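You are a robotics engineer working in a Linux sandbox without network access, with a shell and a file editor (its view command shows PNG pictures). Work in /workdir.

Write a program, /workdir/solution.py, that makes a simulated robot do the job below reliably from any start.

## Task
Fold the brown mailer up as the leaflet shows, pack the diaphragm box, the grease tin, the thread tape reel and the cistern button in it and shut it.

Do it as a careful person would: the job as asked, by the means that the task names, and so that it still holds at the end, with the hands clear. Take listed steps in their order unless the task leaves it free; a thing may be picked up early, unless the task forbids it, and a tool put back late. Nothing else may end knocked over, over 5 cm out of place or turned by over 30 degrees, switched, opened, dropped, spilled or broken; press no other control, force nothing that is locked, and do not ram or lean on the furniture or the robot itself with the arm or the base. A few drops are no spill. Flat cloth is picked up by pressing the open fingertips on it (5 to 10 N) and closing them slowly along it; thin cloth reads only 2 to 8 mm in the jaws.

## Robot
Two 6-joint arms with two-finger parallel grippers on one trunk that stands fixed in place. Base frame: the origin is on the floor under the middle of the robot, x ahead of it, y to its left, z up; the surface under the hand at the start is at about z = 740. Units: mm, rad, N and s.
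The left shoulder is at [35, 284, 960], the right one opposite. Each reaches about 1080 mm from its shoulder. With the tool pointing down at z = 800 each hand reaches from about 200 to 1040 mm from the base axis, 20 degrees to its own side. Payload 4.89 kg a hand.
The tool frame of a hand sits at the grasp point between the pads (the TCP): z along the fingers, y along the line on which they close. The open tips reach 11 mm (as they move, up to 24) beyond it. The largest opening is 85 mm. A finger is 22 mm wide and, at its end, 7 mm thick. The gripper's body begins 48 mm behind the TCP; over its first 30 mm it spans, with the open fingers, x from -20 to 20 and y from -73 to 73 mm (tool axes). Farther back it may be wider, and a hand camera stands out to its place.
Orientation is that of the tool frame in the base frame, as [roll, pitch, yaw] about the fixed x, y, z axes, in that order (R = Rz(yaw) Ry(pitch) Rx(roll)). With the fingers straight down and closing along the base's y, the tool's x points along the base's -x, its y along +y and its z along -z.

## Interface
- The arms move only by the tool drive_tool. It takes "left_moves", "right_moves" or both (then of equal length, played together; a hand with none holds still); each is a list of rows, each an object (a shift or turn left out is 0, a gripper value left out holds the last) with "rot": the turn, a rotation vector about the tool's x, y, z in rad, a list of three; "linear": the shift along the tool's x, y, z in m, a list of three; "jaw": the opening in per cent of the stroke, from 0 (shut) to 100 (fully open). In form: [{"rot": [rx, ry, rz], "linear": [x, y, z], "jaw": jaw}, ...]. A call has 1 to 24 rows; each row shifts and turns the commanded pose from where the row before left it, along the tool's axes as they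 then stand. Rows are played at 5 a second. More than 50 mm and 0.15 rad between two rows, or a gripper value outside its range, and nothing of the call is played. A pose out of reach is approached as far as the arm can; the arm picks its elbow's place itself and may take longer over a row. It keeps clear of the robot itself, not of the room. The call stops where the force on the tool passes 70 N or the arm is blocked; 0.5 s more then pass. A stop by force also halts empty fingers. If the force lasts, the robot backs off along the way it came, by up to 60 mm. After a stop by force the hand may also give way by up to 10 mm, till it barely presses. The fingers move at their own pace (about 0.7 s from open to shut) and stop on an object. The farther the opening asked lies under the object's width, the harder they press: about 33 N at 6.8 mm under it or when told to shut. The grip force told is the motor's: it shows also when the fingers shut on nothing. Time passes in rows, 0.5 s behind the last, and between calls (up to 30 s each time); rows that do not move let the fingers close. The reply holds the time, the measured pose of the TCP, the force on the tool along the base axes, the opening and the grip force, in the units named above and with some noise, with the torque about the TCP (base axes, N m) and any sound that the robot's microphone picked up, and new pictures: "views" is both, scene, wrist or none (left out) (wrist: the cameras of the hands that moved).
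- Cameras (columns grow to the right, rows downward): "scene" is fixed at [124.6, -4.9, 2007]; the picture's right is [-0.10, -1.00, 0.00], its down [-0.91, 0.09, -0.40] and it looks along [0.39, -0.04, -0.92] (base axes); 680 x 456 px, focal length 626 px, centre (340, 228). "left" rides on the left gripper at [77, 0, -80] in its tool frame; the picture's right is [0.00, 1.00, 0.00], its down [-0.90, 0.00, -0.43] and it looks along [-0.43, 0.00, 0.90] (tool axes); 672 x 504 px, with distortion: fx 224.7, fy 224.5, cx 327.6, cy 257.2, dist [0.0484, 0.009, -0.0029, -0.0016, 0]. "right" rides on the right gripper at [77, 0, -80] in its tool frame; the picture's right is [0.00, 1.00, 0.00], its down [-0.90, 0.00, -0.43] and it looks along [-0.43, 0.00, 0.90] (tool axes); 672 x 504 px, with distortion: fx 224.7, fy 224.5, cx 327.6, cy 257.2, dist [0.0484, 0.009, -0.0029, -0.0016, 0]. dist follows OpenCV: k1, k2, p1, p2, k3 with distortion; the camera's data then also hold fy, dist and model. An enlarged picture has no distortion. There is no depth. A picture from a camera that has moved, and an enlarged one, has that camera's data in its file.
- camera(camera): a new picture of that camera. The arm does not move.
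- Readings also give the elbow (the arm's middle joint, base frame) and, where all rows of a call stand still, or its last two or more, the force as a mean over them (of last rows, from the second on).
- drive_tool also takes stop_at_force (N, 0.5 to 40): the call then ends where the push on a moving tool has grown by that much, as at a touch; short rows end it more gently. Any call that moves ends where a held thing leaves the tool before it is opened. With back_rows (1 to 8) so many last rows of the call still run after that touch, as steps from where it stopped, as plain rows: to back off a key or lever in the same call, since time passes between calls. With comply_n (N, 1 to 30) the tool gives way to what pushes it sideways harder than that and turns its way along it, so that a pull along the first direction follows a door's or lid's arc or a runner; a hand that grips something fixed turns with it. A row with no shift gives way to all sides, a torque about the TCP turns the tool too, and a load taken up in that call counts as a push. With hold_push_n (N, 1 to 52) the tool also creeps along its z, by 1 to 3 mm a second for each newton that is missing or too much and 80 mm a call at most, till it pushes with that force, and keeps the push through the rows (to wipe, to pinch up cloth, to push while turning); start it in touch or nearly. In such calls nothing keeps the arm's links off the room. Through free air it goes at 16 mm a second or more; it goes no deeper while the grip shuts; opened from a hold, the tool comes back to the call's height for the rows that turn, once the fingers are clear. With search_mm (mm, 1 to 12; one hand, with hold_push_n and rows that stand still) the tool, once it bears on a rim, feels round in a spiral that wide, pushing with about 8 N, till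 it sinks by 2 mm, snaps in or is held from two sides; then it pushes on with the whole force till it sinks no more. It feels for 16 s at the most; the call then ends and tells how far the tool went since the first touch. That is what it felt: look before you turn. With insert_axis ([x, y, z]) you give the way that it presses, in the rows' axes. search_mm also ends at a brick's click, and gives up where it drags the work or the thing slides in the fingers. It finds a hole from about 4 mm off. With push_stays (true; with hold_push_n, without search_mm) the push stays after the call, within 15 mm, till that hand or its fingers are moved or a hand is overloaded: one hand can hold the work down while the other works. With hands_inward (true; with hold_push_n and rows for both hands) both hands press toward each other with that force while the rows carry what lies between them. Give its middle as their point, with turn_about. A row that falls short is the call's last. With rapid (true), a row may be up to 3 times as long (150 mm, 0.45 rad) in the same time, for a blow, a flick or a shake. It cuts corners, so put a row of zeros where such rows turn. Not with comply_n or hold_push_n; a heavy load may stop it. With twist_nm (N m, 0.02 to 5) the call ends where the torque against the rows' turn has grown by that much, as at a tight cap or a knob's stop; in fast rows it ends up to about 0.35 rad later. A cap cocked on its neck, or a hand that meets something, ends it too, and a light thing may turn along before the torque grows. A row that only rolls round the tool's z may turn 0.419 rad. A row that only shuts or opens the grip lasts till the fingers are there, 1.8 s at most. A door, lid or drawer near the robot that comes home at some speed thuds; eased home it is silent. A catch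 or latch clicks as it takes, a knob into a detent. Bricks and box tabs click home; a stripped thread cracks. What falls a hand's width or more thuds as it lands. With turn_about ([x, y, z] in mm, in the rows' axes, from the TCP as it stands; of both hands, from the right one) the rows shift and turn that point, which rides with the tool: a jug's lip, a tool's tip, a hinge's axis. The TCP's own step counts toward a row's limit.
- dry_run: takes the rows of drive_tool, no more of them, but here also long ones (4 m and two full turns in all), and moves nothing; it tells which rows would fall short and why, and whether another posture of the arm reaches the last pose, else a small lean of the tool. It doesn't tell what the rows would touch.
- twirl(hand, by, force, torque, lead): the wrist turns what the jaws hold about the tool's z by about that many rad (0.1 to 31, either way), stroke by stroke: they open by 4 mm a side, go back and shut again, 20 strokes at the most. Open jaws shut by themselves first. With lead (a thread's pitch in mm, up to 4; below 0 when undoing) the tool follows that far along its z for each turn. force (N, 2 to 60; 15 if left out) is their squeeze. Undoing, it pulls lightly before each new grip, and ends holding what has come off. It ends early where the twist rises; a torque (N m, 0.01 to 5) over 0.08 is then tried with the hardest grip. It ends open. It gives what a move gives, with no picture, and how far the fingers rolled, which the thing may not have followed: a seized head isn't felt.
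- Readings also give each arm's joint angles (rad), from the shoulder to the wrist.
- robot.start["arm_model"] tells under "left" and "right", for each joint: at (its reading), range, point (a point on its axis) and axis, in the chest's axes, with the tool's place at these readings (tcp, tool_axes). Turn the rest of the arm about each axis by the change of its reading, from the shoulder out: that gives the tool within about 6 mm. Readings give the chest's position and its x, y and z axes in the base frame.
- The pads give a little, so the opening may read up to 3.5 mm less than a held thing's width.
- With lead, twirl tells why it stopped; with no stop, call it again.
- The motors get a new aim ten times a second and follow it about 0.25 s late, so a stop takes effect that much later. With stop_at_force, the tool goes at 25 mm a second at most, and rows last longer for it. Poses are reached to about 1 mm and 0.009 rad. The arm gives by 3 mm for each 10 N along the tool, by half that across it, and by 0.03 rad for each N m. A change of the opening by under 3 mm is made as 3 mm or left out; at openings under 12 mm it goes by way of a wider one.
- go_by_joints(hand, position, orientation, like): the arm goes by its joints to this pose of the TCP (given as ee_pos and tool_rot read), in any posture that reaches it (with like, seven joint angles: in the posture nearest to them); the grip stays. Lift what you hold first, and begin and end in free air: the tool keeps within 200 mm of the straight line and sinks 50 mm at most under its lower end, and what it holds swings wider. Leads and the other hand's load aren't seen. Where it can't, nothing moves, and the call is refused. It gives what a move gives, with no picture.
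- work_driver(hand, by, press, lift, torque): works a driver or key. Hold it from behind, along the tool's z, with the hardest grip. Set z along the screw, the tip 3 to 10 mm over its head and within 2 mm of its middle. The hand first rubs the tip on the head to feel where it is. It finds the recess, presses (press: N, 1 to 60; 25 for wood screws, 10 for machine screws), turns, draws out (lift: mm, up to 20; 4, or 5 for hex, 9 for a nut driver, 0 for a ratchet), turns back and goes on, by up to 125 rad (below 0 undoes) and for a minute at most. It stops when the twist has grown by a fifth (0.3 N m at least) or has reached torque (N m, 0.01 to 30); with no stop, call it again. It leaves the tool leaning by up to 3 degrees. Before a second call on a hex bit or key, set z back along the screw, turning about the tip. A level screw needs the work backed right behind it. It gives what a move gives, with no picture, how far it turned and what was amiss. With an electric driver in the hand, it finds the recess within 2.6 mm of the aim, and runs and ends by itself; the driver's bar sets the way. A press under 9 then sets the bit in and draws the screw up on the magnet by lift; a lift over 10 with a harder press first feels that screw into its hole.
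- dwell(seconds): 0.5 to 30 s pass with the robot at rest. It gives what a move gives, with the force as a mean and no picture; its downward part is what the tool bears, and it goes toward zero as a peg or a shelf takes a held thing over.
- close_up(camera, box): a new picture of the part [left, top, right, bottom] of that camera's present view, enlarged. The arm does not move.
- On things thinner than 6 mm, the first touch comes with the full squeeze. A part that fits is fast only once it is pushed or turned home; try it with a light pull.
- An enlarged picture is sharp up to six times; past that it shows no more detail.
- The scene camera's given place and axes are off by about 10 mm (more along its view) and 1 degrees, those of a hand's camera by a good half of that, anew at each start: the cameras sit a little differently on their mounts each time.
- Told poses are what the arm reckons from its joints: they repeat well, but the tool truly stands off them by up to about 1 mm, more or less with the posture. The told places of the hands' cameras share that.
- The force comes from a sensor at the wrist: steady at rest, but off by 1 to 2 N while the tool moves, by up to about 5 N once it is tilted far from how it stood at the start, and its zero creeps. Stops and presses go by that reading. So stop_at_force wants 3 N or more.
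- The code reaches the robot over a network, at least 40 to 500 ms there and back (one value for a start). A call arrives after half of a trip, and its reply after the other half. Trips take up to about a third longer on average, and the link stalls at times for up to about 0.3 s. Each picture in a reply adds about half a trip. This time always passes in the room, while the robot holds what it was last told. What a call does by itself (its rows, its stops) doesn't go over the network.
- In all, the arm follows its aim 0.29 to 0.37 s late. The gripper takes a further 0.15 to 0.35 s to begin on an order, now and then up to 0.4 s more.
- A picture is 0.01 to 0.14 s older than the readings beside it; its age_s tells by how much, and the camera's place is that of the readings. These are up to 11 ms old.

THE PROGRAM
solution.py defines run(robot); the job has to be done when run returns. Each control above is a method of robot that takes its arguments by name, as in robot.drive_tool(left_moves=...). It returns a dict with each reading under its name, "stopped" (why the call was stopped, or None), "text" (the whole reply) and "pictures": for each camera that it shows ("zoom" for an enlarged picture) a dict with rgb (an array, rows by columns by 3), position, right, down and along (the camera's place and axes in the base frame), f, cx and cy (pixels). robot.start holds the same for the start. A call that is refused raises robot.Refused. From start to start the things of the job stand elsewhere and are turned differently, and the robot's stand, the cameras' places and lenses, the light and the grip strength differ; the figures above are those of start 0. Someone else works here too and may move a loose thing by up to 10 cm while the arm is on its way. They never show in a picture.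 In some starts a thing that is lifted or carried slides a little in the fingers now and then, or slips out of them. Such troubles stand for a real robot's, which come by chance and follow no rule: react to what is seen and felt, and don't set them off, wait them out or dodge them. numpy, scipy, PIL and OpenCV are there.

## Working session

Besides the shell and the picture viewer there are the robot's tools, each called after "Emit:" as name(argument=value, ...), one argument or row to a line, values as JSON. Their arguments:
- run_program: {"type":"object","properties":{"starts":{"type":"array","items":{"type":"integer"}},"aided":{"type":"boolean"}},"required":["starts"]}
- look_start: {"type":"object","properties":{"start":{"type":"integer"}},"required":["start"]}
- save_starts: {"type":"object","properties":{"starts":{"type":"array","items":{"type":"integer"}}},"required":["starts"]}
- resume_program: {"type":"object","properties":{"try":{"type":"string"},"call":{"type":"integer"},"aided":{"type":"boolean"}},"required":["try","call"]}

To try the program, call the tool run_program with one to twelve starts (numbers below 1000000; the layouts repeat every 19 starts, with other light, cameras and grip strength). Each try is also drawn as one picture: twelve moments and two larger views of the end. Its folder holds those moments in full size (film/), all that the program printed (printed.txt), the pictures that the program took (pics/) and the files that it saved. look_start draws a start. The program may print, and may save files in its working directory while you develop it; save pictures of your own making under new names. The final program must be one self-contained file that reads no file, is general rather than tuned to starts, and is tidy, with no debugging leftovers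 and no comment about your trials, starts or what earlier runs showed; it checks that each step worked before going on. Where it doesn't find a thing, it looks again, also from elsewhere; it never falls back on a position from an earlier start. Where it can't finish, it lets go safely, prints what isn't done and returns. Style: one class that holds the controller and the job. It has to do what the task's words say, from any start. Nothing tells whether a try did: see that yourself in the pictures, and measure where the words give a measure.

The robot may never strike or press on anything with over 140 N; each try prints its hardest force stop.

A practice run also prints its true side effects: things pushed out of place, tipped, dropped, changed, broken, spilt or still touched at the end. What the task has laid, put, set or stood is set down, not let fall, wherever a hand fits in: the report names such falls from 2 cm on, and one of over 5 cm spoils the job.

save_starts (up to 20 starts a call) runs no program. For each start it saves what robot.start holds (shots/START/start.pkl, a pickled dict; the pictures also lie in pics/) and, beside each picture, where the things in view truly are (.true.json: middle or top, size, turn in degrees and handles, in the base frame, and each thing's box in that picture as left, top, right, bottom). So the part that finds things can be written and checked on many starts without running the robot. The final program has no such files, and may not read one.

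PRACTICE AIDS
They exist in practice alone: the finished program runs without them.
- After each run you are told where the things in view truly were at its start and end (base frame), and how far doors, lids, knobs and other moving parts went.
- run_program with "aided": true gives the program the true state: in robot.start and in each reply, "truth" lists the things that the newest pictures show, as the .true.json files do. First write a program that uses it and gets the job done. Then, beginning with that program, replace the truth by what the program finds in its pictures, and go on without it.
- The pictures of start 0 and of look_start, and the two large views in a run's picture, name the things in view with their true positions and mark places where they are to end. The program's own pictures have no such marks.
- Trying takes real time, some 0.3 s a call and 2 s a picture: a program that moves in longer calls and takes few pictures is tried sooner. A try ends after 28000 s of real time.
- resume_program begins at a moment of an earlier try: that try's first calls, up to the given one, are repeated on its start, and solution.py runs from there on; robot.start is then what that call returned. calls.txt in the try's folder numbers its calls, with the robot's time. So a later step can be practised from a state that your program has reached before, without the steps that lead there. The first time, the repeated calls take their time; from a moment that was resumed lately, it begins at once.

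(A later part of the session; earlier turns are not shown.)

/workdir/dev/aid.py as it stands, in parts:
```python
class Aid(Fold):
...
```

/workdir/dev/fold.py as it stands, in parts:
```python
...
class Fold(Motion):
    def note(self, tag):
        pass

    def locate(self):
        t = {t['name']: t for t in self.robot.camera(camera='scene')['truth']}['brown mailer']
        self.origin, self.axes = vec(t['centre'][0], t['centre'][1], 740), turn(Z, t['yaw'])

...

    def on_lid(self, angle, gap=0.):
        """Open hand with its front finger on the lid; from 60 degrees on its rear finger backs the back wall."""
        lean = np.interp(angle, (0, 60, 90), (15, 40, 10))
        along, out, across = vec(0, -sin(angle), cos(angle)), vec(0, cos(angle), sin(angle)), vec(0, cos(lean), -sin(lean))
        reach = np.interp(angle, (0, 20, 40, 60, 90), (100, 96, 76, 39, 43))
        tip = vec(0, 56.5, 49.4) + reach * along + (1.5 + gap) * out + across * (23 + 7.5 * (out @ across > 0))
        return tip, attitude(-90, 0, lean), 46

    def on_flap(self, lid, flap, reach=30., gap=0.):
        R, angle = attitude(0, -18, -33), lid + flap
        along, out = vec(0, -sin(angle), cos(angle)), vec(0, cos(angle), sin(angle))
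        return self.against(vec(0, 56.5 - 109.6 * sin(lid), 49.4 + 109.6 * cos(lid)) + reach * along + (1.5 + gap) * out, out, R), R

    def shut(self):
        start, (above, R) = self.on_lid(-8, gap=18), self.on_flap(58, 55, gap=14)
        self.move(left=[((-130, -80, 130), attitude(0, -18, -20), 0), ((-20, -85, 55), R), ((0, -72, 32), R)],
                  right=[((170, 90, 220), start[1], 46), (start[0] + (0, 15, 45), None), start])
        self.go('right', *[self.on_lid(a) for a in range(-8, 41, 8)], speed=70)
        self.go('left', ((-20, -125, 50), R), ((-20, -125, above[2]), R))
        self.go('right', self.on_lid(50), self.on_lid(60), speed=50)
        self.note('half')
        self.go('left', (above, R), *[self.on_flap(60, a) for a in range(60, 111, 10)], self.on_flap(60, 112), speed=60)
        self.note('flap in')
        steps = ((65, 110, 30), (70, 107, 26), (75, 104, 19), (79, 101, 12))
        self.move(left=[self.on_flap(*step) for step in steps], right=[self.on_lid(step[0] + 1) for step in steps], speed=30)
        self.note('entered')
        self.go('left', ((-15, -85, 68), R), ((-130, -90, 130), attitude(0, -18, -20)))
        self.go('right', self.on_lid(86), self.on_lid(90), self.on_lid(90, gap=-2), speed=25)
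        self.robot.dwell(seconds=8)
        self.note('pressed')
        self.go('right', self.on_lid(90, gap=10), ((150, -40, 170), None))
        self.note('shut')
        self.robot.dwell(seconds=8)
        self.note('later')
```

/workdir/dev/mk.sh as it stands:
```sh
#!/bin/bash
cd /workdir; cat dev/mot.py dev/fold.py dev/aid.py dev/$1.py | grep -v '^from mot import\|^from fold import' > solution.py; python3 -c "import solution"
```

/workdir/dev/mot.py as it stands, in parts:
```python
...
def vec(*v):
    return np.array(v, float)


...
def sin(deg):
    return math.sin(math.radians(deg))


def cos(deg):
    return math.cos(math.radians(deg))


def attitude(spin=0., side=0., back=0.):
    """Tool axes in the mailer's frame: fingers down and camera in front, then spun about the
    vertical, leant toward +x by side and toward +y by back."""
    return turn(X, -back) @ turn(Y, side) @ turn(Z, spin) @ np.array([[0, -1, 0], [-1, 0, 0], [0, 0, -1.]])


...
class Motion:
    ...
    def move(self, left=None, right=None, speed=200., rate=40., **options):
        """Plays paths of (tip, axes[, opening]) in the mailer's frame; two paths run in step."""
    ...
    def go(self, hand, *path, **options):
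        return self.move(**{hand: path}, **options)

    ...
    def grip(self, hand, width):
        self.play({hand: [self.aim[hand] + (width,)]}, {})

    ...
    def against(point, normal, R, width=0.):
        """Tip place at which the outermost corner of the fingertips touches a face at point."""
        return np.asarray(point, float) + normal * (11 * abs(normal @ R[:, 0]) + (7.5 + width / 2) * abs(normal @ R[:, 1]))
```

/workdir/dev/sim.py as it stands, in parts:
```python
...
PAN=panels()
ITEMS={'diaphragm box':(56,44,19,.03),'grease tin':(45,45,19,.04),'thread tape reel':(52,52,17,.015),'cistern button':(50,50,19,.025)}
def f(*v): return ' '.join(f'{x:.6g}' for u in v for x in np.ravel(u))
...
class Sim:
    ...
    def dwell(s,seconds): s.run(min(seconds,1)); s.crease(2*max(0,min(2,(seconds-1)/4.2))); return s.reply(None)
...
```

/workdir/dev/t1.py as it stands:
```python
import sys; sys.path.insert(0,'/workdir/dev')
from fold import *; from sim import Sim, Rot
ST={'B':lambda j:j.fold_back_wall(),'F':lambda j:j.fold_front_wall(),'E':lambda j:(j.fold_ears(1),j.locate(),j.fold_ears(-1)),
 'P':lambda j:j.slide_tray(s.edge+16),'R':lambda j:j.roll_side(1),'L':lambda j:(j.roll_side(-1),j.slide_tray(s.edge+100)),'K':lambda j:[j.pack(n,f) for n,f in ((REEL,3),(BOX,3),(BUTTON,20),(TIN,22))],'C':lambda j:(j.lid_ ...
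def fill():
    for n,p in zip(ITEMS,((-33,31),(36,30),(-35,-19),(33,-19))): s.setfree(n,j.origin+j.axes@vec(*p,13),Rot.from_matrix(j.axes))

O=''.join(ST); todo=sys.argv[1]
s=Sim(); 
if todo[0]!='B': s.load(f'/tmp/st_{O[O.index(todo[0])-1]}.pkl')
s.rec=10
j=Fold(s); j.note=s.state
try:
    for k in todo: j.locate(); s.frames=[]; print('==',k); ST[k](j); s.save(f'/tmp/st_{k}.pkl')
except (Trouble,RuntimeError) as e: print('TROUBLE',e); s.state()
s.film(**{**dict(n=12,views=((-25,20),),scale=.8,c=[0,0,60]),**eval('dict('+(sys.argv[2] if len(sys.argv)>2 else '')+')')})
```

View /workdir/runs/033_start18/film.png

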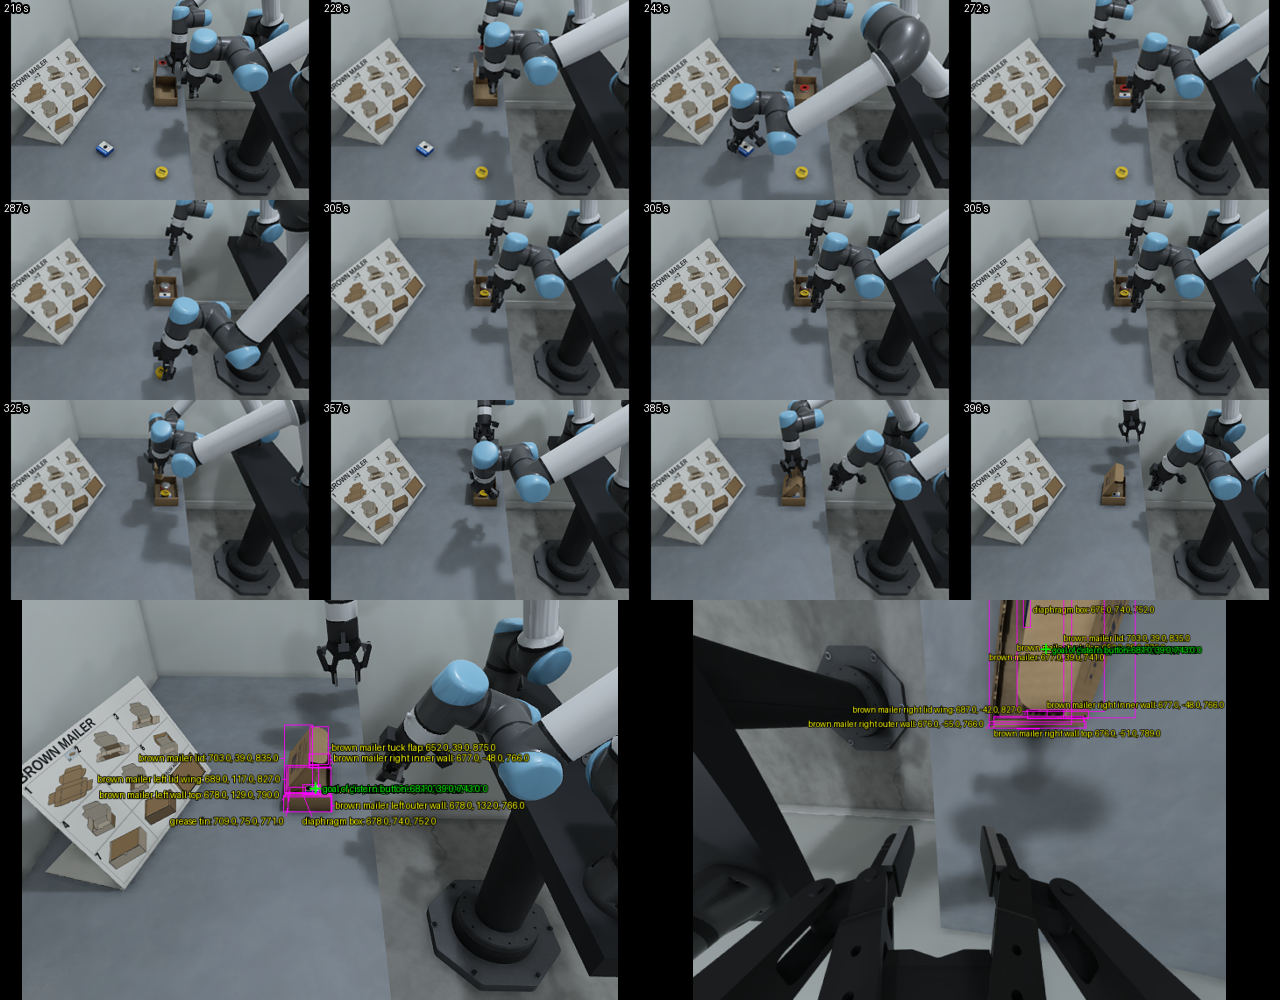

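```bash
cd /workdir; cat runs/033_start18/calls.txt | tail -45; ls runs/033_start18/pics; cat dev/sheet.py
```

```text
167 304.8 s close_up
168 304.9 s camera
169 305.0 s camera
170 309.0 s drive_tool
171 311.0 s drive_tool
172 312.6 s drive_tool
173 312.6 s close_up
174 315.0 s drive_tool
175 318.0 s drive_tool
176 324.6 s dwell
177 324.6 s close_up
178 327.6 s drive_tool
179 330.0 s drive_tool
180 333.3 s drive_tool
181 335.0 s drive_tool
182 340.8 s drive_tool
183 340.8 s close_up
184 342.4 s drive_tool
185 343.8 s drive_tool
186 345.3 s drive_tool
187 348.7 s drive_tool
188 350.4 s drive_tool
189 351.7 s drive_tool
190 351.8 s close_up
191 354.4 s drive_tool
192 357.2 s drive_tool
193 357.3 s close_up
194 357.4 s camera
195 361.0 s drive_tool
196 364.4 s drive_tool
197 365.9 s drive_tool
198 367.6 s drive_tool
199 367.6 s close_up
200 371.0 s drive_tool
201 371.1 s close_up
202 372.9 s drive_tool
203 373.0 s close_up
204 374.8 s drive_tool
205 376.1 s drive_tool
206 384.7 s dwell
207 384.8 s camera
208 387.0 s drive_tool
209 387.0 s close_up
210 395.7 s dwell
211 395.7 s close_up
206_scene.json
206_scene.png
207_scene.json
207_scene.png
211_zoom.json
211_zoom.png
216_zoom.json
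216_zoom.png
222_zoom.json
222_zoom.png
230_zoom.json
230_zoom.png
233_zoom.json
233_zoom.png
234_scene.json
234_scene.png
239_zoom.json
239_zoom.png
241_zoom.json
241_zoom.png
243_zoom.json
243_zoom.png
248_right.json
248_right.png
250_zoom.json
250_zoom.png
252_zoom.json
252_zoom.png
import sys,glob,cv2,numpy as np
d=glob.glob(f'/workdir/runs/{sys.argv[1]}*')[0]; pat=sys.argv[2]; sl=eval('slice('+sys.argv[3]+')') if len(sys.argv)>3 else slice(None); w=int(sys.argv[4]) if len(sys.argv)>4 else 450; cols=int(sys.argv[5]) if len(sys.argv)>5 else 3
fs=sorted(glob.glob(f'{d}/pics/*{pat}*.png') if pat!='film' else glob.glob(f'{d}/film/*.png'))[sl]; ims=[]
for f in fs:
    a=cv2.resize(cv2.imread(f),(w,int(w*.7)),interpolation=cv2.INTER_AREA); cv2.putText(a,f.split('/')[-1][:-4],(3,13),0,.45,(0,255,255)); ims.append(a)
while len(ims)%cols: ims.append(ims[0]*0)
cv2.imwrite('/tmp/a.png',np.vstack([np.hstack(ims[i:i+cols]) for i in range(0,len(ims),cols)]))
```

```bash
cd /workdir; python3 dev/sheet.py 033 zoom "None" 420 3
```

```text
(no output)
```

View /tmp/a.png

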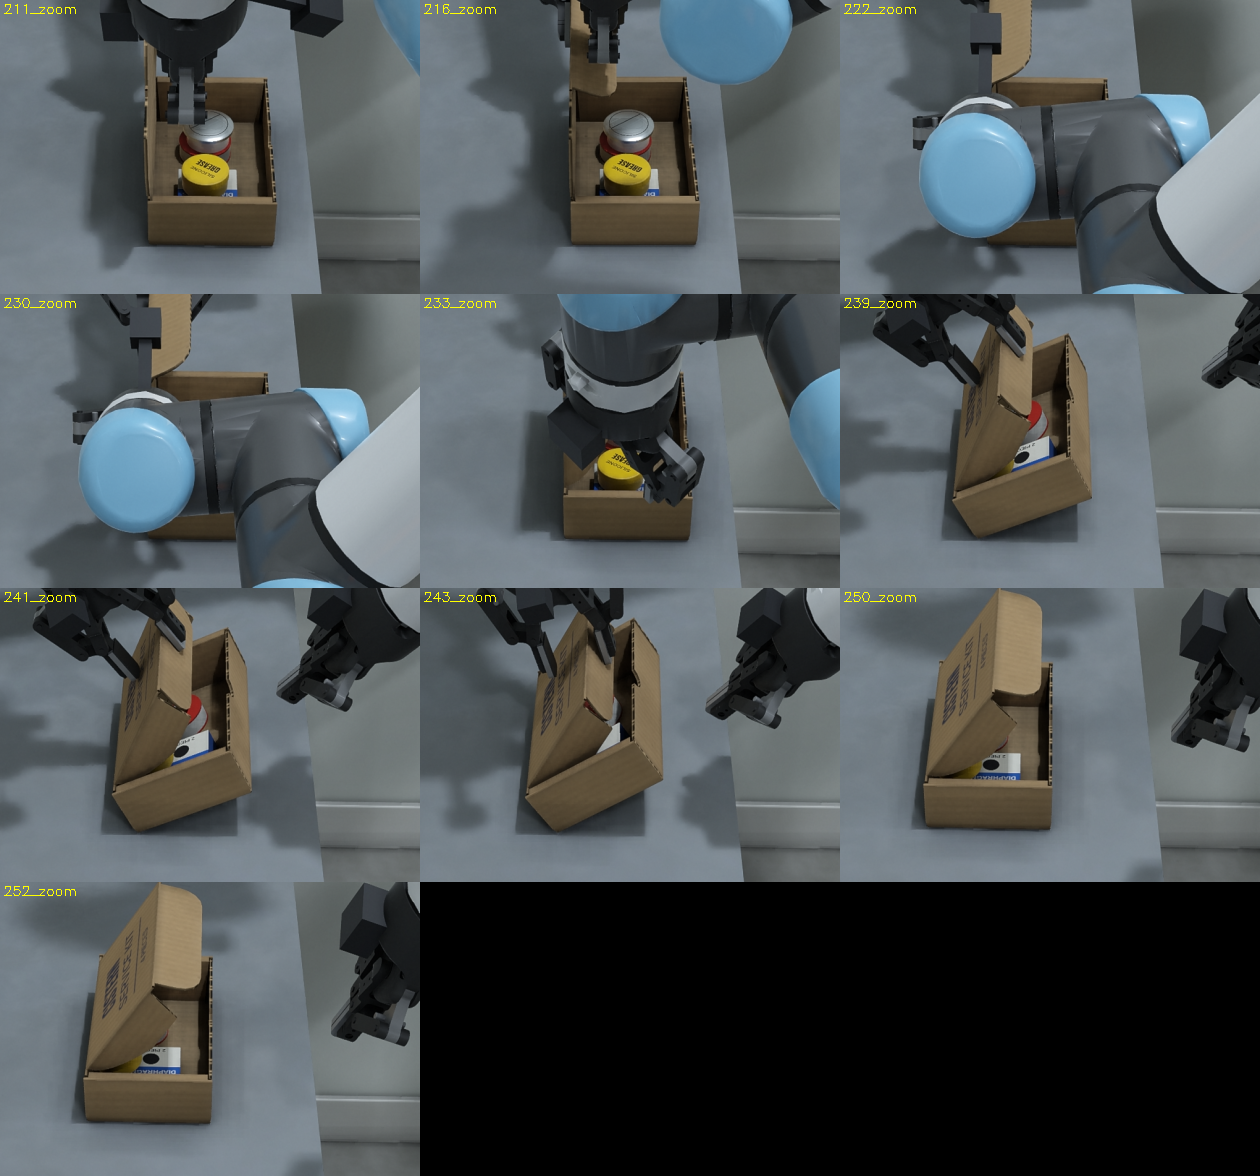

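```bash
cd /workdir; python3 - <<'E'
s=open('dev/fold.py').read()
a=s.index("    def on_lid(self"); 
s=s[:a]+'''    def on_lid(self, angle, gap=0.):
        """Open hand with its front finger on the lid; from 60 degrees on its rear finger backs the back wall."""
        lean = np.interp(angle, (0, 30, 60, 90), (25, 25, 40, 10))
        along, out, across = vec(0, -sin(angle), cos(angle)), vec(0, cos(angle), sin(angle)), vec(0, cos(lean), -sin(lean))
        reach = np.interp(angle, (0, 20, 40, 60, 90), (82, 76, 62, 39, 43))
        tip = vec(0, 56.5, 49.4) + reach * along + (1.5 + gap) * out + across * (23 + 7.5 * (out @ across > 0))
        return tip, attitude(-90, 0, lean), 46

    def on_flap(self, lid, flap, reach=30., gap=0.):
        R, angle = attitude(0, -18, -33), lid + flap
        along, out = vec(0, -sin(angle), cos(angle)), vec(0, cos(angle), sin(angle))
        return self.against(vec(0, 56.5 - 109.6 * sin(lid), 49.4 + 109.6 * cos(lid)) + reach * along + (1.5 + gap) * out, out, R), R

    def shut(self):
        start, (above, R), hold = self.on_lid(-8, gap=18), self.on_flap(58, 55, gap=14), attitude(90, -35)
        self.move(left=[((-120, -56.5, 120), hold, 30), ((-75, -56.5, 65), hold), ((-52, -56.5, 28), hold)],
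                  right=[((170, 100, 220), start[1], 46), (start[0] + (0, 15, 60), None), start])
        self.grip('left', 6)
        self.grip('left', 0)
        self.note('tray held')
        self.go('right', *[self.on_lid(a) for a in range(-8, 57, 8)], self.on_lid(60), speed=60)
        self.note('half')
        self.grip('left', 24)
        self.go('left', ((-75, -56.5, 62), hold), ((-100, -100, 72), attitude(60, -30, -10), 0), ((-30, -120, above[2]), R), (above, R))
        self.note('before')
        self.go('left', *[self.on_flap(60, a) for a in range(60, 111, 10)], self.on_flap(60, 112), speed=60)
        self.note('flap in')
        steps = ((65, 110, 30), (70, 107, 26), (75, 104, 19), (79, 101, 12))
        self.move(left=[self.on_flap(*step) for step in steps], right=[self.on_lid(step[0] + 1) for step in steps], speed=30)
        self.note('entered')
        self.go('left', ((-15, -85, 68), R), ((-130, -90, 130), attitude(0, -18, -20)))
        self.go('right', self.on_lid(86), self.on_lid(90), self.on_lid(90, gap=-2), speed=25)
        self.robot.dwell(seconds=8)
        self.note('pressed')
        self.go('right', self.on_lid(90, gap=10), ((150, -40, 170), None))
        self.note('shut')
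        self.robot.dwell(seconds=8)
        self.note('later')
'''
open('dev/fold.py','w').write(s)
s=open('dev/sim.py').read()
s=s.replace("(56,44,19,.03)","(56,44,19,.012)").replace("(45,45,19,.04)","(45,45,19,.02)").replace("(52,52,17,.015)","(52,52,17,.01)").replace("(50,50,19,.025)","(50,50,19,.015)")
open('dev/sim.py','w').write(s)
E
timeout 500 python3 dev/t1.py CS "views=((-80,15),),scale=1.0"
```

```text
== C
[lid held] t=7.4 (97.9,1.0,-0.0) yaw -90.2 tilt 0.0 | FW=90 BW=88 RFE=90 RBE=90 ROW=90 RWT=90 RIW=90 LFE=90 LBE=90 LOW=90 LWT=90 LIW=90 | F -0,-0,0 0,-0,0 | R.pad>lid:15 R.pad>RLW:5  
      near R.link~lid:3 R.link~RLW:2 R.fol~RLW:4
[flap] t=13.4 (95.8,0.7,-0.0) yaw -89.9 tilt 0.0 | FW=90 BW=86 lid=2 TF=117 RFE=90 RBE=90 ROW=90 RWT=90 RIW=90 LFE=90 LBE=90 LOW=90 LWT=90 LIW=90 | F -2,0,6 1,-0,-0 | R.pad>lid:29 R.pad>RLW:7 L.pad>TF:10  
      near R.link~lid:3 R.link~RLW:2 R.fol~RLW:4
[wing] t=23.4 (97.5,0.6,-0.0) yaw -90.0 tilt 0.0 | FW=90 BW=88 TF=66 RFE=90 RBE=90 ROW=90 RWT=90 RIW=90 LFE=90 LBE=90 LLW=175 LOW=90 LWT=90 LIW=90 | F 1,-0,-0 -1,0,0 | R.pad>lid:22 L.pad>TF:6 R.pad>RLW:6 L.fol2>LLW:2 L.pad>LLW:45 L.pad>lid:20  
      near R.link~lid:2 R.link~RLW:2 R.fol~RLW:4 L.link~lid:2 L.link~LLW:2 L.fol~lid:4 L.fol~LLW:4
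[wing] t=32.1 (96.9,2.2,-0.0) yaw -90.3 tilt 0.0 | FW=90 BW=88 TF=65 RFE=90 RBE=90 RLW=175 ROW=90 RWT=90 RIW=90 LFE=90 LBE=90 LLW=176 LOW=90 LWT=90 LIW=90 | F -0,-1,1 0,1,0 | L.pad>lid:26 R.pad>lid:20 R.pad>RLW:44 L.pad>LLW:44 R.fol2>RLW:2  
      near L.link~lid:2 L.link~LLW:2 L.fol~lid:4 L.fol~LLW:4 R.link~lid:2 R.link~RLW:2 R.fol~RLW:4 R.fol~lid:4
[creased] t=37.1 (97.5,2.1,-0.0) yaw -89.9 tilt 0.0 | FW=90 BW=89 TF=65 RFE=90 RBE=90 RLW=93 ROW=90 RWT=90 RIW=90 LFE=90 LBE=90 LLW=104 LOW=90 LWT=90 LIW=90 | F -0,0,0 0,-0,0 | L.pad>lid:21 R.pad>lid:20 R.pad>RLW:44 L.pad>LLW:44 L.link>lid:2 R.link>lid:1  
      near L.link~lid:-0 L.link~LLW:1 L.fol~lid:4 L.fol~LLW:4 R.link~lid:-0 R.link~RLW:0 R.fol~RLW:4 R.fol~lid:4
== S
[tray held] t=42.8 (97.5,2.1,-0.0) yaw -89.9 tilt 0.0 | FW=90 BW=89 TF=65 RFE=90 RBE=90 RLW=93 ROW=90 RWT=90 RIW=90 LFE=90 LBE=90 LLW=103 LOW=90 LWT=90 LIW=90 | F 0,0,0 0,-0,0 | L.link>LWT:0 L.pad>FW:16  
      near L.link~LOW:1 L.link~LWT:-0 L.link~LIW:3 L.fol~LWT:2 L.fol~LIW:2 L.link~LFE:4 L.link~FW:4
[half] t=46.0 (96.5,1.9,-0.1) yaw -90.1 tilt 0.1 | FW=89 BW=92 lid=44 TF=64 RFE=90 RBE=90 RLW=93 ROW=90 RWT=90 RIW=90 LFE=90 LBE=90 LLW=109 LOW=90 LWT=90 LIW=90 | F -4,1,-0 6,-0,18 | L.pad>FW:20 L.link>LWT:2 R.fol2>lid:0 R.pad>lid:9 L.cam>TF:6 L.palm>LLW:5 L.palm>lid:5  
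      near L.link~FW:4 L.link~LOW:1 L.link~LFE:4 L.link~LWT:-0 L.link~LIW:3 L.fol~LWT:1 L.fol~LIW:2 L.cam~TF:-0 L.palm~LLW:-0 L.palm~lid:-0 L.coup~LLW:1 L.fol~LLW:2 L.palm~TF:1
[before] t=51.5 (93.9,1.7,-0.0) yaw -90.4 tilt 0.0 | FW=89 BW=92 lid=51 TF=64 RFE=90 RBE=90 RLW=93 ROW=90 RWT=90 RIW=90 LFE=90 LBE=90 LLW=104 LOW=90 LWT=90 LIW=90 | F 0,0,-0 2,0,3 | L.pad>FW:20 L.palm>lid:5 R.pad>lid:10 L.palm>LLW:4 L.link>LWT:4 L.fol>LLW:1 L.link>LLW:2 L.pad>LLW:1  
      near L.palm~lid:-0 L.palm~TF:1 L.palm~LLW:-0 L.link~FW:4 L.link~LOW:1 L.coup~LLW:3 L.link~LFE:4 L.link~LWT:-0 L.link~LIW:3 L.fol~LLW:-0 L.fol~LWT:1 L.fol~LIW:2 L.link~LLW:0 L.link~lid:4
[flap in] t=53.7 (99.7,1.7,-0.0) yaw -90.2 tilt 0.0 | FW=89 BW=92 lid=58 TF=105 RFE=90 RBE=90 RLW=93 ROW=90 RWT=90 RIW=90 LFE=90 LBE=90 LLW=104 LOW=90 LWT=90 LIW=90 | F -4,-0,2 2,0,1 | R.pad>lid:3 L.pad>TF:4 R.pad>BW:2  
[entered] t=55.3 (99.4,1.7,-0.1) yaw -90.2 tilt 0.0 | FW=84 BW=92 lid=67 TF=94 RFE=90 RBE=90 RLW=93 ROW=90 RWT=90 RIW=90 LFE=90 LBE=90 LLW=104 LOW=90 LWT=90 LIW=90 | F -4,0,2 8,-0,14 | R.pad>BW:1 R.pad>lid:7 L.pad>TF:5  
[pressed] t=59.1 (97.1,1.7,-0.1) yaw -90.3 tilt 0.0 | FW=92 BW=92 lid=85 TF=59 RFE=90 RBE=90 RLW=93 ROW=90 RWT=90 RIW=90 LFE=90 LBE=90 LLW=104 LOW=90 LWT=90 LIW=90 | F -0,-0,0 1,0,8 | R.pad>lid:7 L.pad>TF:4  
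[shut] t=61.1 (88.7,-4.5,-0.0) yaw -90.5 tilt 0.0 | FW=92 BW=92 lid=51 TF=62 RFE=90 RBE=90 RLW=93 ROW=90 RWT=90 RIW=90 LFE=90 LBE=90 LLW=103 LOW=90 LWT=90 LIW=90 | F 0,-0,0 0,0,0 | R.pad>lid:4  
[later] t=62.1 (88.7,-4.5,-0.0) yaw -90.5 tilt 0.0 | FW=92 BW=92 lid=51 TF=62 RFE=90 RBE=90 RLW=93 ROW=90 RWT=90 RIW=90 LFE=90 LBE=90 LLW=103 LOW=90 LWT=90 LIW=90 | F 0,-0,0 0,0,0 |   
```

View /tmp/f.png

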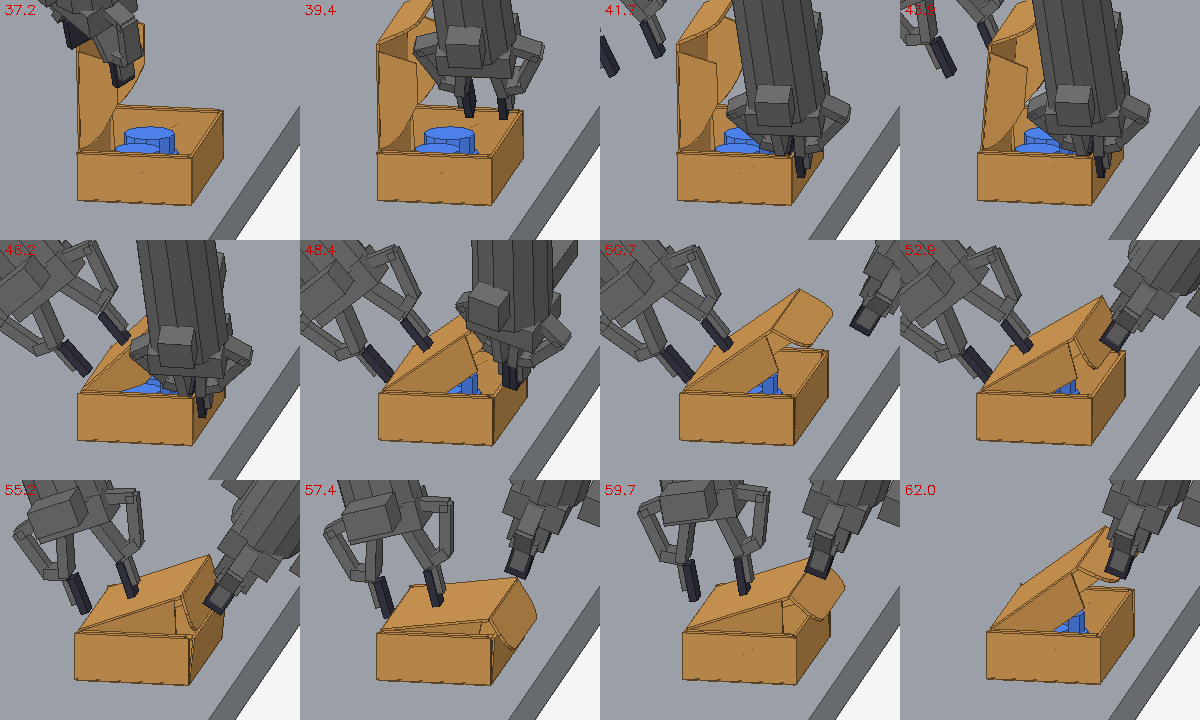

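```bash
cd /workdir; python3 - <<'E'
s=open('dev/fold.py').read()
a=s.index("        start, (above, R), hold"); b=s.index("        self.note('before')")
s=s[:a]+'''        start, (above, R), hold = self.on_lid(-8, gap=18), self.on_flap(58, 55, gap=14), attitude(-90, -22)
        self.move(left=[((-140, -15, 130), hold, 0), ((-100, -15, 75), hold), ((-96, -15, 58), hold)],
                  right=[((170, 100, 220), start[1], 46), (start[0] + (0, 15, 60), None), start])
        self.go('left', ((-96, -15, 40), hold), speed=40)
        self.note('tray held')
        self.go('right', *[self.on_lid(a) for a in range(-8, 57, 8)], self.on_lid(60), speed=60)
        self.note('half')
        self.go('left', ((-97, -15, 58), hold), ((-115, -70, 72), attitude(-60, -25, -10)), ((-70, -115, above[2]), attitude(-20, -20, -25)), (above, R))
'''+s[b:]
open('dev/fold.py','w').write(s)
E
timeout 500 python3 dev/t1.py S "views=((-80,15),),scale=1.0"
```

```text
== S
[tray held] t=7.1 (97.5,2.0,-0.1) yaw -89.9 tilt 0.1 | FW=90 BW=89 TF=65 RFE=90 RBE=90 RLW=93 ROW=90 RWT=90 RIW=90 LFE=90 LBE=90 LLW=103 LOW=91 LWT=90 LIW=90 | F -0,1,19 0,0,0 | L.pad>LWT:5  
[half] t=10.3 (97.0,-0.3,-0.1) yaw -90.0 tilt 0.1 | FW=90 BW=92 lid=53 TF=65 RFE=90 RBE=90 RLW=93 ROW=90 RWT=90 RIW=90 LFE=90 LBE=90 LLW=103 LOW=91 LWT=90 LIW=90 | F -0,4,16 1,-0,5 | L.pad>LWT:5 R.fol2>lid:0 R.pad>lid:3  
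[before] t=13.5 (96.2,-0.4,-0.0) yaw -90.0 tilt 0.0 | FW=90 BW=92 lid=54 TF=65 RFE=90 RBE=90 RLW=93 ROW=90 RWT=90 RIW=90 LFE=90 LBE=90 LLW=103 LOW=90 LWT=90 LIW=90 | F 0,0,0 2,-0,3 | R.pad>lid:3 L.pad>LWT:5  
[flap in] t=15.7 (99.8,-0.4,-0.0) yaw -90.0 tilt 0.0 | FW=90 BW=92 lid=58 TF=105 RFE=90 RBE=90 RLW=93 ROW=90 RWT=90 RIW=90 LFE=90 LBE=90 LLW=103 LOW=90 LWT=90 LIW=90 | F -4,0,2 2,-0,1 | R.pad>lid:2 L.pad>TF:4 R.pad>BW:2  
[entered] t=17.3 (99.5,-0.4,-0.1) yaw -90.0 tilt 0.0 | FW=84 BW=92 lid=67 TF=93 RFE=90 RBE=90 RLW=93 ROW=90 RWT=90 RIW=90 LFE=90 LBE=90 LLW=103 LOW=90 LWT=90 LIW=90 | F -4,0,2 8,0,14 | R.pad>BW:2 R.pad>lid:7 L.pad>TF:5  
[pressed] t=21.1 (97.3,-0.4,-0.1) yaw -90.0 tilt 0.0 | FW=92 BW=92 lid=85 TF=59 RFE=90 RBE=90 RLW=93 ROW=90 RWT=90 RIW=90 LFE=90 LBE=90 LLW=103 LOW=90 LWT=90 LIW=90 | F -0,-0,0 1,0,8 | R.pad>lid:7 L.pad>TF:5  
[shut] t=23.1 (89.7,-5.9,-0.0) yaw -90.3 tilt 0.0 | FW=92 BW=92 lid=51 TF=62 RFE=90 RBE=90 RLW=93 ROW=90 RWT=90 RIW=90 LFE=90 LBE=90 LLW=103 LOW=90 LWT=90 LIW=90 | F -0,-0,0 0,0,0 | R.pad>lid:4  
[later] t=24.1 (89.7,-5.9,-0.0) yaw -90.3 tilt 0.0 | FW=92 BW=92 lid=51 TF=62 RFE=90 RBE=90 RLW=93 ROW=90 RWT=90 RIW=90 LFE=90 LBE=90 LLW=103 LOW=90 LWT=90 LIW=90 | F -0,-0,-0 0,0,0 |   
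```

View /tmp/f.png

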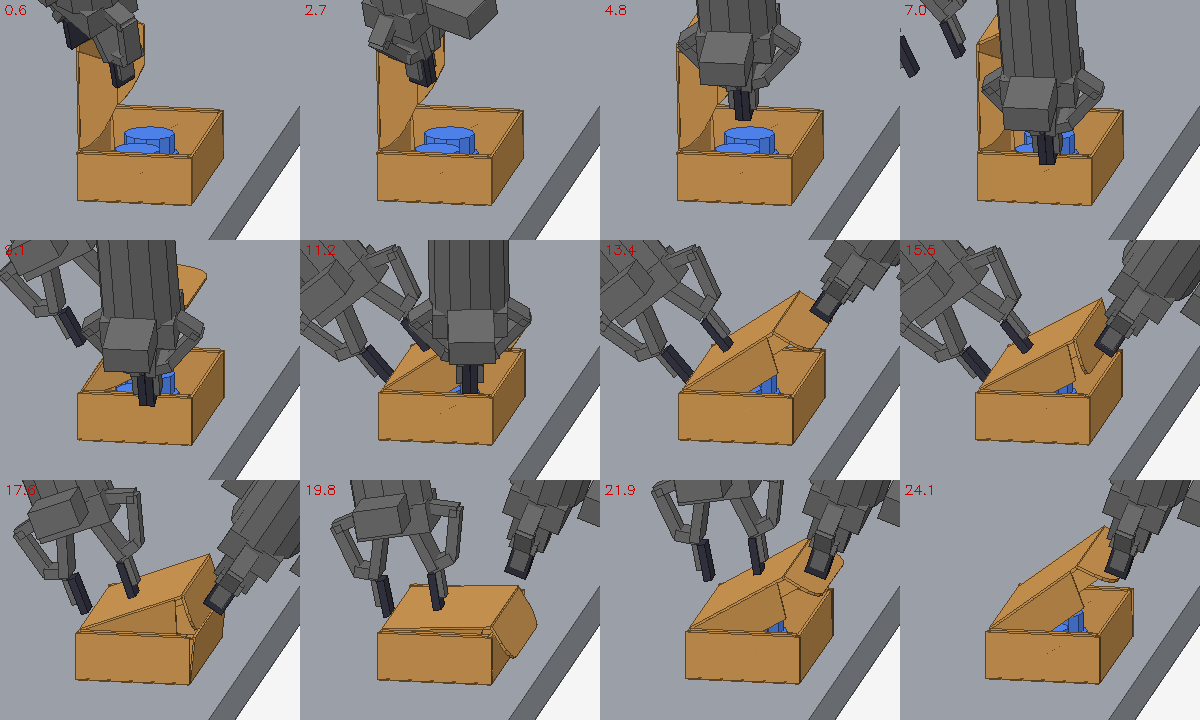

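```bash
cd /workdir; python3 - <<'E'
s=open('dev/fold.py').read()
s=s.replace("""*[self.on_flap(60, a) for a in range(60, 111, 10)], self.on_flap(60, 112), speed=60)""","""*[self.on_flap(59, a) for a in range(60, 121, 10)], self.on_flap(59, 122), speed=60)""")
s=s.replace("steps = ((65, 110, 30), (70, 107, 26), (75, 104, 19), (79, 101, 12))","steps = ((64, 122, 26), (69, 122, 20), (74, 120, 14), (78, 114, 9))")
s=s.replace("self.on_lid(step[0] + 1)","self.on_lid(step[0] + 3)")
open('dev/fold.py','w').write(s)
E
timeout 500 python3 dev/t1.py S "views=((-90,3),),scale=1.3,t=(13,22)"
```

```text
== S
[tray held] t=7.1 (97.5,2.0,-0.1) yaw -89.9 tilt 0.1 | FW=90 BW=89 TF=65 RFE=90 RBE=90 RLW=93 ROW=90 RWT=90 RIW=90 LFE=90 LBE=90 LLW=103 LOW=91 LWT=90 LIW=90 | F -0,1,19 0,0,0 | L.pad>LWT:5  
[half] t=10.3 (97.0,-0.3,-0.1) yaw -90.0 tilt 0.1 | FW=90 BW=92 lid=53 TF=65 RFE=90 RBE=90 RLW=93 ROW=90 RWT=90 RIW=90 LFE=90 LBE=90 LLW=103 LOW=91 LWT=90 LIW=90 | F -0,4,16 1,-0,5 | L.pad>LWT:5 R.fol2>lid:0 R.pad>lid:3  
[before] t=13.5 (96.2,-0.4,-0.0) yaw -90.0 tilt 0.0 | FW=90 BW=92 lid=54 TF=65 RFE=90 RBE=90 RLW=93 ROW=90 RWT=90 RIW=90 LFE=90 LBE=90 LLW=103 LOW=90 LWT=90 LIW=90 | F 0,0,0 2,-0,3 | R.pad>lid:3 L.pad>LWT:5  
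[flap in] t=15.9 (100.3,-0.4,-0.0) yaw -90.1 tilt 0.0 | FW=90 BW=92 lid=58 TF=113 RFE=90 RBE=90 RLW=93 ROW=90 RWT=90 RIW=90 LFE=90 LBE=90 LLW=103 LOW=90 LWT=90 LIW=90 | F -5,-0,2 4,0,1 | R.pad>lid:2 L.pad>TF:5 R.pad>BW:3  
[entered] t=17.3 (99.7,-0.4,-0.1) yaw -90.1 tilt 0.0 | FW=84 BW=92 lid=73 TF=96 RFE=90 RBE=90 RLW=93 ROW=90 RWT=90 RIW=90 LFE=90 LBE=90 LLW=103 LOW=90 LWT=90 LIW=90 | F -3,-0,-1 6,0,8 | R.pad>BW:2 R.pad>lid:6 L.pad>TF:5  
[pressed] t=21.1 (98.2,-0.4,-0.0) yaw -90.1 tilt 0.0 | FW=84 BW=92 lid=88 TF=91 RFE=90 RBE=90 RLW=93 ROW=90 RWT=90 RIW=90 LFE=90 LBE=90 LLW=103 LOW=90 LWT=90 LIW=90 | F 0,-0,0 0,0,5 | R.pad>lid:5 L.pad>TF:3  
[shut] t=23.1 (98.2,-0.4,-0.0) yaw -90.1 tilt 0.0 | FW=84 BW=92 lid=87 TF=91 RFE=90 RBE=90 RLW=93 ROW=90 RWT=90 RIW=90 LFE=90 LBE=90 LLW=103 LOW=90 LWT=90 LIW=90 | F 0,-0,-0 0,0,0 | R.pad>lid:2  
[later] t=24.1 (98.2,-0.4,-0.0) yaw -90.1 tilt 0.0 | FW=84 BW=92 lid=87 TF=91 RFE=90 RBE=90 RLW=93 ROW=90 RWT=90 RIW=90 LFE=90 LBE=90 LLW=103 LOW=90 LWT=90 LIW=90 | F 0,-0,0 0,0,0 |   
```

View /tmp/f.png

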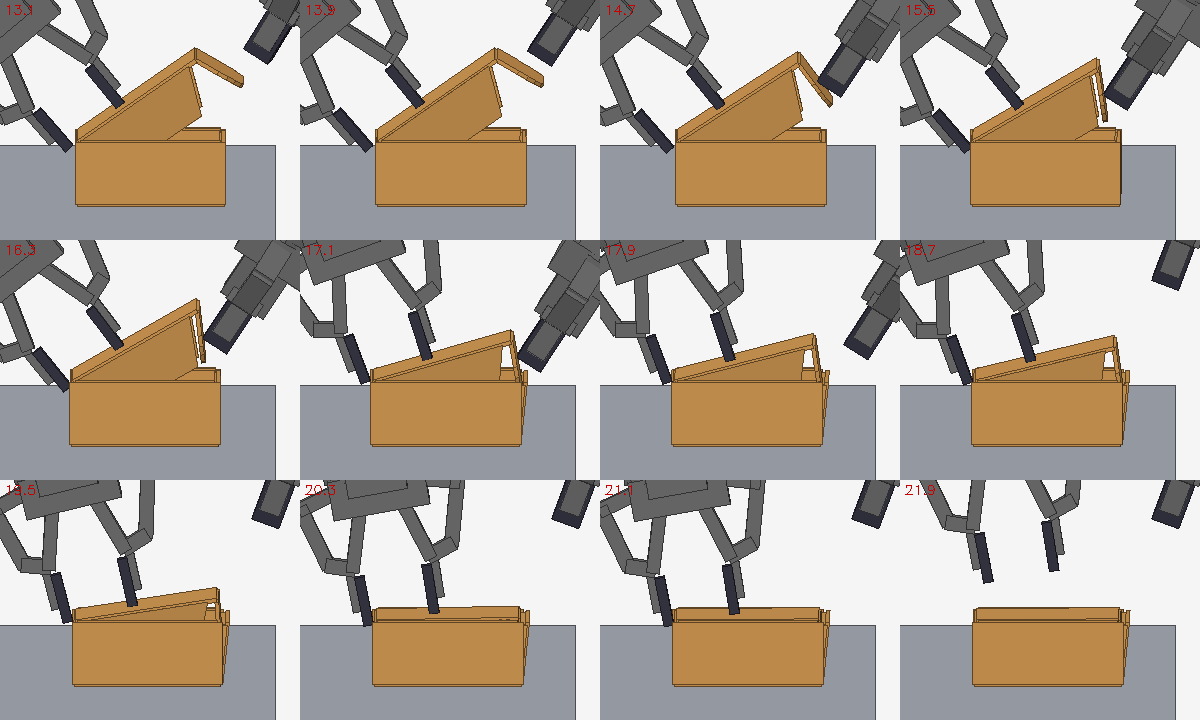

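```bash
cd /workdir; python3 - <<'E'
s=open('dev/fold.py').read()
a=s.index("        steps = ((64"); b=s.index("        self.note('entered')")
s=s[:a]+'''        for steps in (((64, 122, 28), (68, 121, 25)), ((73, 117, 17), (77, 112, 10))):
            self.move(left=[self.on_flap(*step) for step in steps], right=[self.on_lid(step[0] + 3) for step in steps], speed=30)
            self.note('entering')
'''+s[b:].replace("        self.note('entered')\n","")
open('dev/fold.py','w').write(s)
E
cat > dev/e12.py <<'E'
def run(robot):
    j = Aid(robot)
    try:
        j.locate(); j.shut()
    except Trouble as e:
        print('TROUBLE', e); j.note('x')
E
dev/mk.sh e12; timeout 500 python3 dev/t1.py S | cut -c1-100
```

```text
== S
[tray held] t=7.1 (97.5,2.0,-0.1) yaw -89.9 tilt 0.1 | FW=90 BW=89 TF=65 RFE=90 RBE=90 RLW=93 ROW=90
[half] t=10.3 (97.0,-0.3,-0.1) yaw -90.0 tilt 0.1 | FW=90 BW=92 lid=53 TF=65 RFE=90 RBE=90 RLW=93 RO
[before] t=13.5 (96.2,-0.4,-0.0) yaw -90.0 tilt 0.0 | FW=90 BW=92 lid=54 TF=65 RFE=90 RBE=90 RLW=93 
[flap in] t=15.9 (100.3,-0.4,-0.0) yaw -90.1 tilt 0.0 | FW=90 BW=92 lid=58 TF=113 RFE=90 RBE=90 RLW=
[entering] t=17.1 (100.3,-0.4,-0.0) yaw -90.1 tilt 0.0 | FW=90 BW=92 lid=65 TF=111 RFE=90 RBE=90 RLW
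[entering] t=18.1 (100.0,-0.4,-0.1) yaw -90.1 tilt 0.0 | FW=84 BW=92 lid=72 TF=96 RFE=90 RBE=90 RLW=
[pressed] t=21.9 (98.8,-0.4,-0.0) yaw -90.1 tilt 0.0 | FW=84 BW=92 lid=88 TF=91 RFE=90 RBE=90 RLW=93
[shut] t=23.9 (98.5,-0.4,-0.0) yaw -90.0 tilt 0.0 | FW=84 BW=92 lid=87 TF=91 RFE=90 RBE=90 RLW=93 RO
[later] t=24.9 (98.5,-0.4,-0.0) yaw -90.0 tilt 0.0 | FW=84 BW=92 lid=87 TF=91 RFE=90 RBE=90 RLW=93 R
```

Emit:
resume_program(
  try="033_start18",
  call=193,
  aided=true,
)

```text
start 18: the program ran to its end; ended at 399 s after 22 calls; force stops 0; side effects: none; picture: runs/034_start18/film.png
truly, at the start (base frame, mm): brown mailer middle [656.0, 37.0, 741.0], turned -76.0 degrees; diaphragm box middle [865.0, 408.0, 749.0], turned -35.0 degrees; brown mailer inside top [660.0, 38.0, 743.0], turned -76.0 degrees; grease tin middle [636.0, 511.0, 749.0], turned -24.0 degrees; thread tape reel middle [636.0, -249.0, 748.0], turned 114.0 degrees; cistern button middle [795.0, -183.0, 749.0], turned -34.0 degrees; brown mailer right inner wall middle [696.0, -130.0, 741.0], turned to 0.0 degrees (shut 90.0, open 0.0); brown mailer right wall top middle [690.0, -104.0, 741.0], turned to 0.0 degrees (shut 90.0, open 0.0); brown mailer right outer wall middle [684.0, -77.0, 741.0], turned to -0.0 degrees (shut 90.0, open 0.0); brown mailer right front ear middle [606.0, -93.0, 741.0], turned to -0.0 degrees (shut 90.0, open 0.0); brown mailer right back ear middle [760.0, -56.0, 741.0], turned to 0.0 degrees (shut 90.0, open 0.0); brown mailer left inner wall middle [615.0, 204.0, 741.0], turned to 0.0 degrees (shut 90.0, open 0.0); brown mailer front wall middle [578.0, 18.0, 741.0], turned to 0.0 degrees (shut 90.0, open 0.0); brown mailer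 left wall top middle [621.0, 177.0, 741.0], turned to 0.0 degrees (shut 90.0, open 0.0); brown mailer right lid wing middle [836.0, -21.0, 741.0], turned to 0.0 degrees (shut 90.0, open 0.0); brown mailer back wall middle [734.0, 56.0, 741.0], turned to -0.0 degrees (shut 90.0, open 0.0)
truly, at the end (base frame, mm): brown mailer middle [624.0, 41.0, 741.0], turned -93.0 degrees; diaphragm box middle [627.0, 76.0, 752.0], turned -3.0 degrees; brown mailer inside top [628.0, 41.0, 743.0], turned -93.0 degrees; grease tin middle [630.0, 77.0, 771.0], turned -37.0 degrees; thread tape reel middle [625.0, 7.0, 751.0], turned 94.0 degrees; cistern button middle [624.0, 6.0, 769.0], turned -55.0 degrees; brown mailer left lid wing middle [663.0, 117.0, 845.0], turned to 102.9 degrees (shut 90.0, open 0.0); brown mailer left wall top middle [628.0, 131.0, 790.0], turned to 86.2 degrees (shut 90.0, open 0.0); brown mailer left outer wall middle [628.0, 134.0, 766.0], turned to 89.4 degrees (shut 90.0, open 0.0); brown mailer left inner wall middle [628.0, 127.0, 766.0], turned to 93.0 degrees (shut 90.0, open 0.0); brown mailer tuck flap middle [654.0, 39.0, 905.0], turned to 70.6 degrees (shut 90.0, open 0.0); brown mailer right lid wing middle [656.0, -42.0, 845.0], turned to 93.8 degrees (shut 90.0, open 0.0); brown mailer front wall middle [567.0, 43.0, 765.0], turned to 90.1 degrees (shut 90.0, open 0.0); brown mailer lid middle [677.0, 38.0, 844.0], turned to 1.4 degrees (shut 90.0, open 0.0); brown mailer right wall top middle [620.0, -49.0, 789.0], turned to 92.9 degrees (shut 90.0, open 0.0); brown mailer right outer wall middle [620.0, -53.0, 766.0], turned to 89.4 degrees (shut 90.0, open 0.0)
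truly, parts that move: brown mailer right inner wall turns from 90 (shut) to 0 (open) degrees: 0 at the start, 0 to 86.2 on the way, 86.2 at the end; brown mailer right wall top turns from 90 (shut) to 0 (open) degrees: 0 at the start, 0 to 93 on the way, 92.9 at the end; brown mailer right outer wall turns from 90 (shut) to 0 (open) degrees: -0 at the start, -0 to 89.4 on the way, 89.4 at the end; brown mailer right front ear turns from 90 (shut) to 0 (open) degrees: -0 at the start, -0 to 89.5 on the way, 89.5 at the end; brown mailer right back ear turns from 90 (shut) to 0 (open) degrees: 0 at the start, 0 to 89.5 on the way, 89.5 at the end; brown mailer left inner wall turns from 90 (shut) to 0 (open) degrees: 0 at the start, 0 to 93 on the way, 93 at the end; brown mailer front wall turns from 90 (shut) to 0 (open) degrees: 0 at the start, 0 to 90.1 on the way, 90.1 at the end; brown mailer left wall top turns from 90 (shut) to 0 (open) degrees: 0 at the start, 0 to 86.2 on the way, 86.2 at the end
[tray held] t=364 (102,45,741) -90 0 | BW=90 FW=90 LBE=90 LIW=93 LLW=104 LOW=89 LWT=86 RLW=94 TF=64 | 0,-0,2 -0,0,1
[half] t=368 (102,45,742) -90 0 | LBE=90 LIW=93 LLW=103 LOW=89 LWT=86 RBE=90 RLW=94 RWT=93 TF=104 | 0,-0,1 -1,-1,5
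[before] t=371 (102,45,742) -90 0 | BW=90 FW=90 LLW=103 RBE=90 RIW=86 RLW=94 ROW=89 RWT=93 TF=105 | -1,-1,1 -2,-1,4
[flap in] t=374 (102,45,742) -90 0 | FW=90 LIW=93 LLW=103 LWT=86 RBE=90 RIW=86 RLW=94 RWT=93 TF=105 | -1,-1,1 -1,-1,4
[entering] t=375 (102,45,741) -90 0 | FW=90 LIW=93 LLW=103 LOW=89 LWT=86 lid=4 RBE=90 RLW=94 RWT=93 TF=112 | -1,-0,1 -1,-0,4
[entering] t=376 (102,45,741) -90 0 | FW=90 LIW=93 LLW=103 LWT=86 lid=7 RBE=90 RIW=86 RLW=94 RWT=93 TF=119 | -0,-0,1 -1,-1,5
[pressed] t=380 (112,44,741) -87 0 | BW=91 LLW=103 lid=14 RBE=90 RFE=90 RIW=86 RLW=94 ROW=89 RWT=93 TF=119 | -0,-0,1 0,-1,6
[shut] t=391 (104,41,741) -93 0 | FW=90 LIW=93 LLW=103 LOW=89 LWT=86 RLW=94 ROW=89 RWT=93 TF=71 | -0,0,1 -0,0,0
[later] t=391 (104,41,741) -93 0 | FW=90 LIW=93 LLW=103 LOW=89 LWT=86 RLW=94 ROW=89 RWT=93 TF=71 | -0,0,1 -0,0,0
```

```bash
cd /workdir; python3 dev/sheet.py 034 zoom "None" 420 3; cat runs/034_start18/calls.txt | tail -24
```

```text
192 357.2 s drive_tool
193 357.3 s close_up
194 357.4 s camera
195 362.8 s drive_tool
196 364.2 s drive_tool
197 364.2 s close_up
198 367.6 s drive_tool
199 367.7 s close_up
200 371.1 s drive_tool
201 371.2 s close_up
202 373.8 s drive_tool
203 373.8 s close_up
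204 375.2 s drive_tool
205 375.3 s close_up
206 376.5 s drive_tool
207 376.6 s close_up
208 378.4 s drive_tool
209 379.7 s drive_tool
210 388.3 s dwell
211 388.4 s camera
212 390.6 s drive_tool
213 390.6 s close_up
214 399.2 s dwell
215 399.3 s close_up
```

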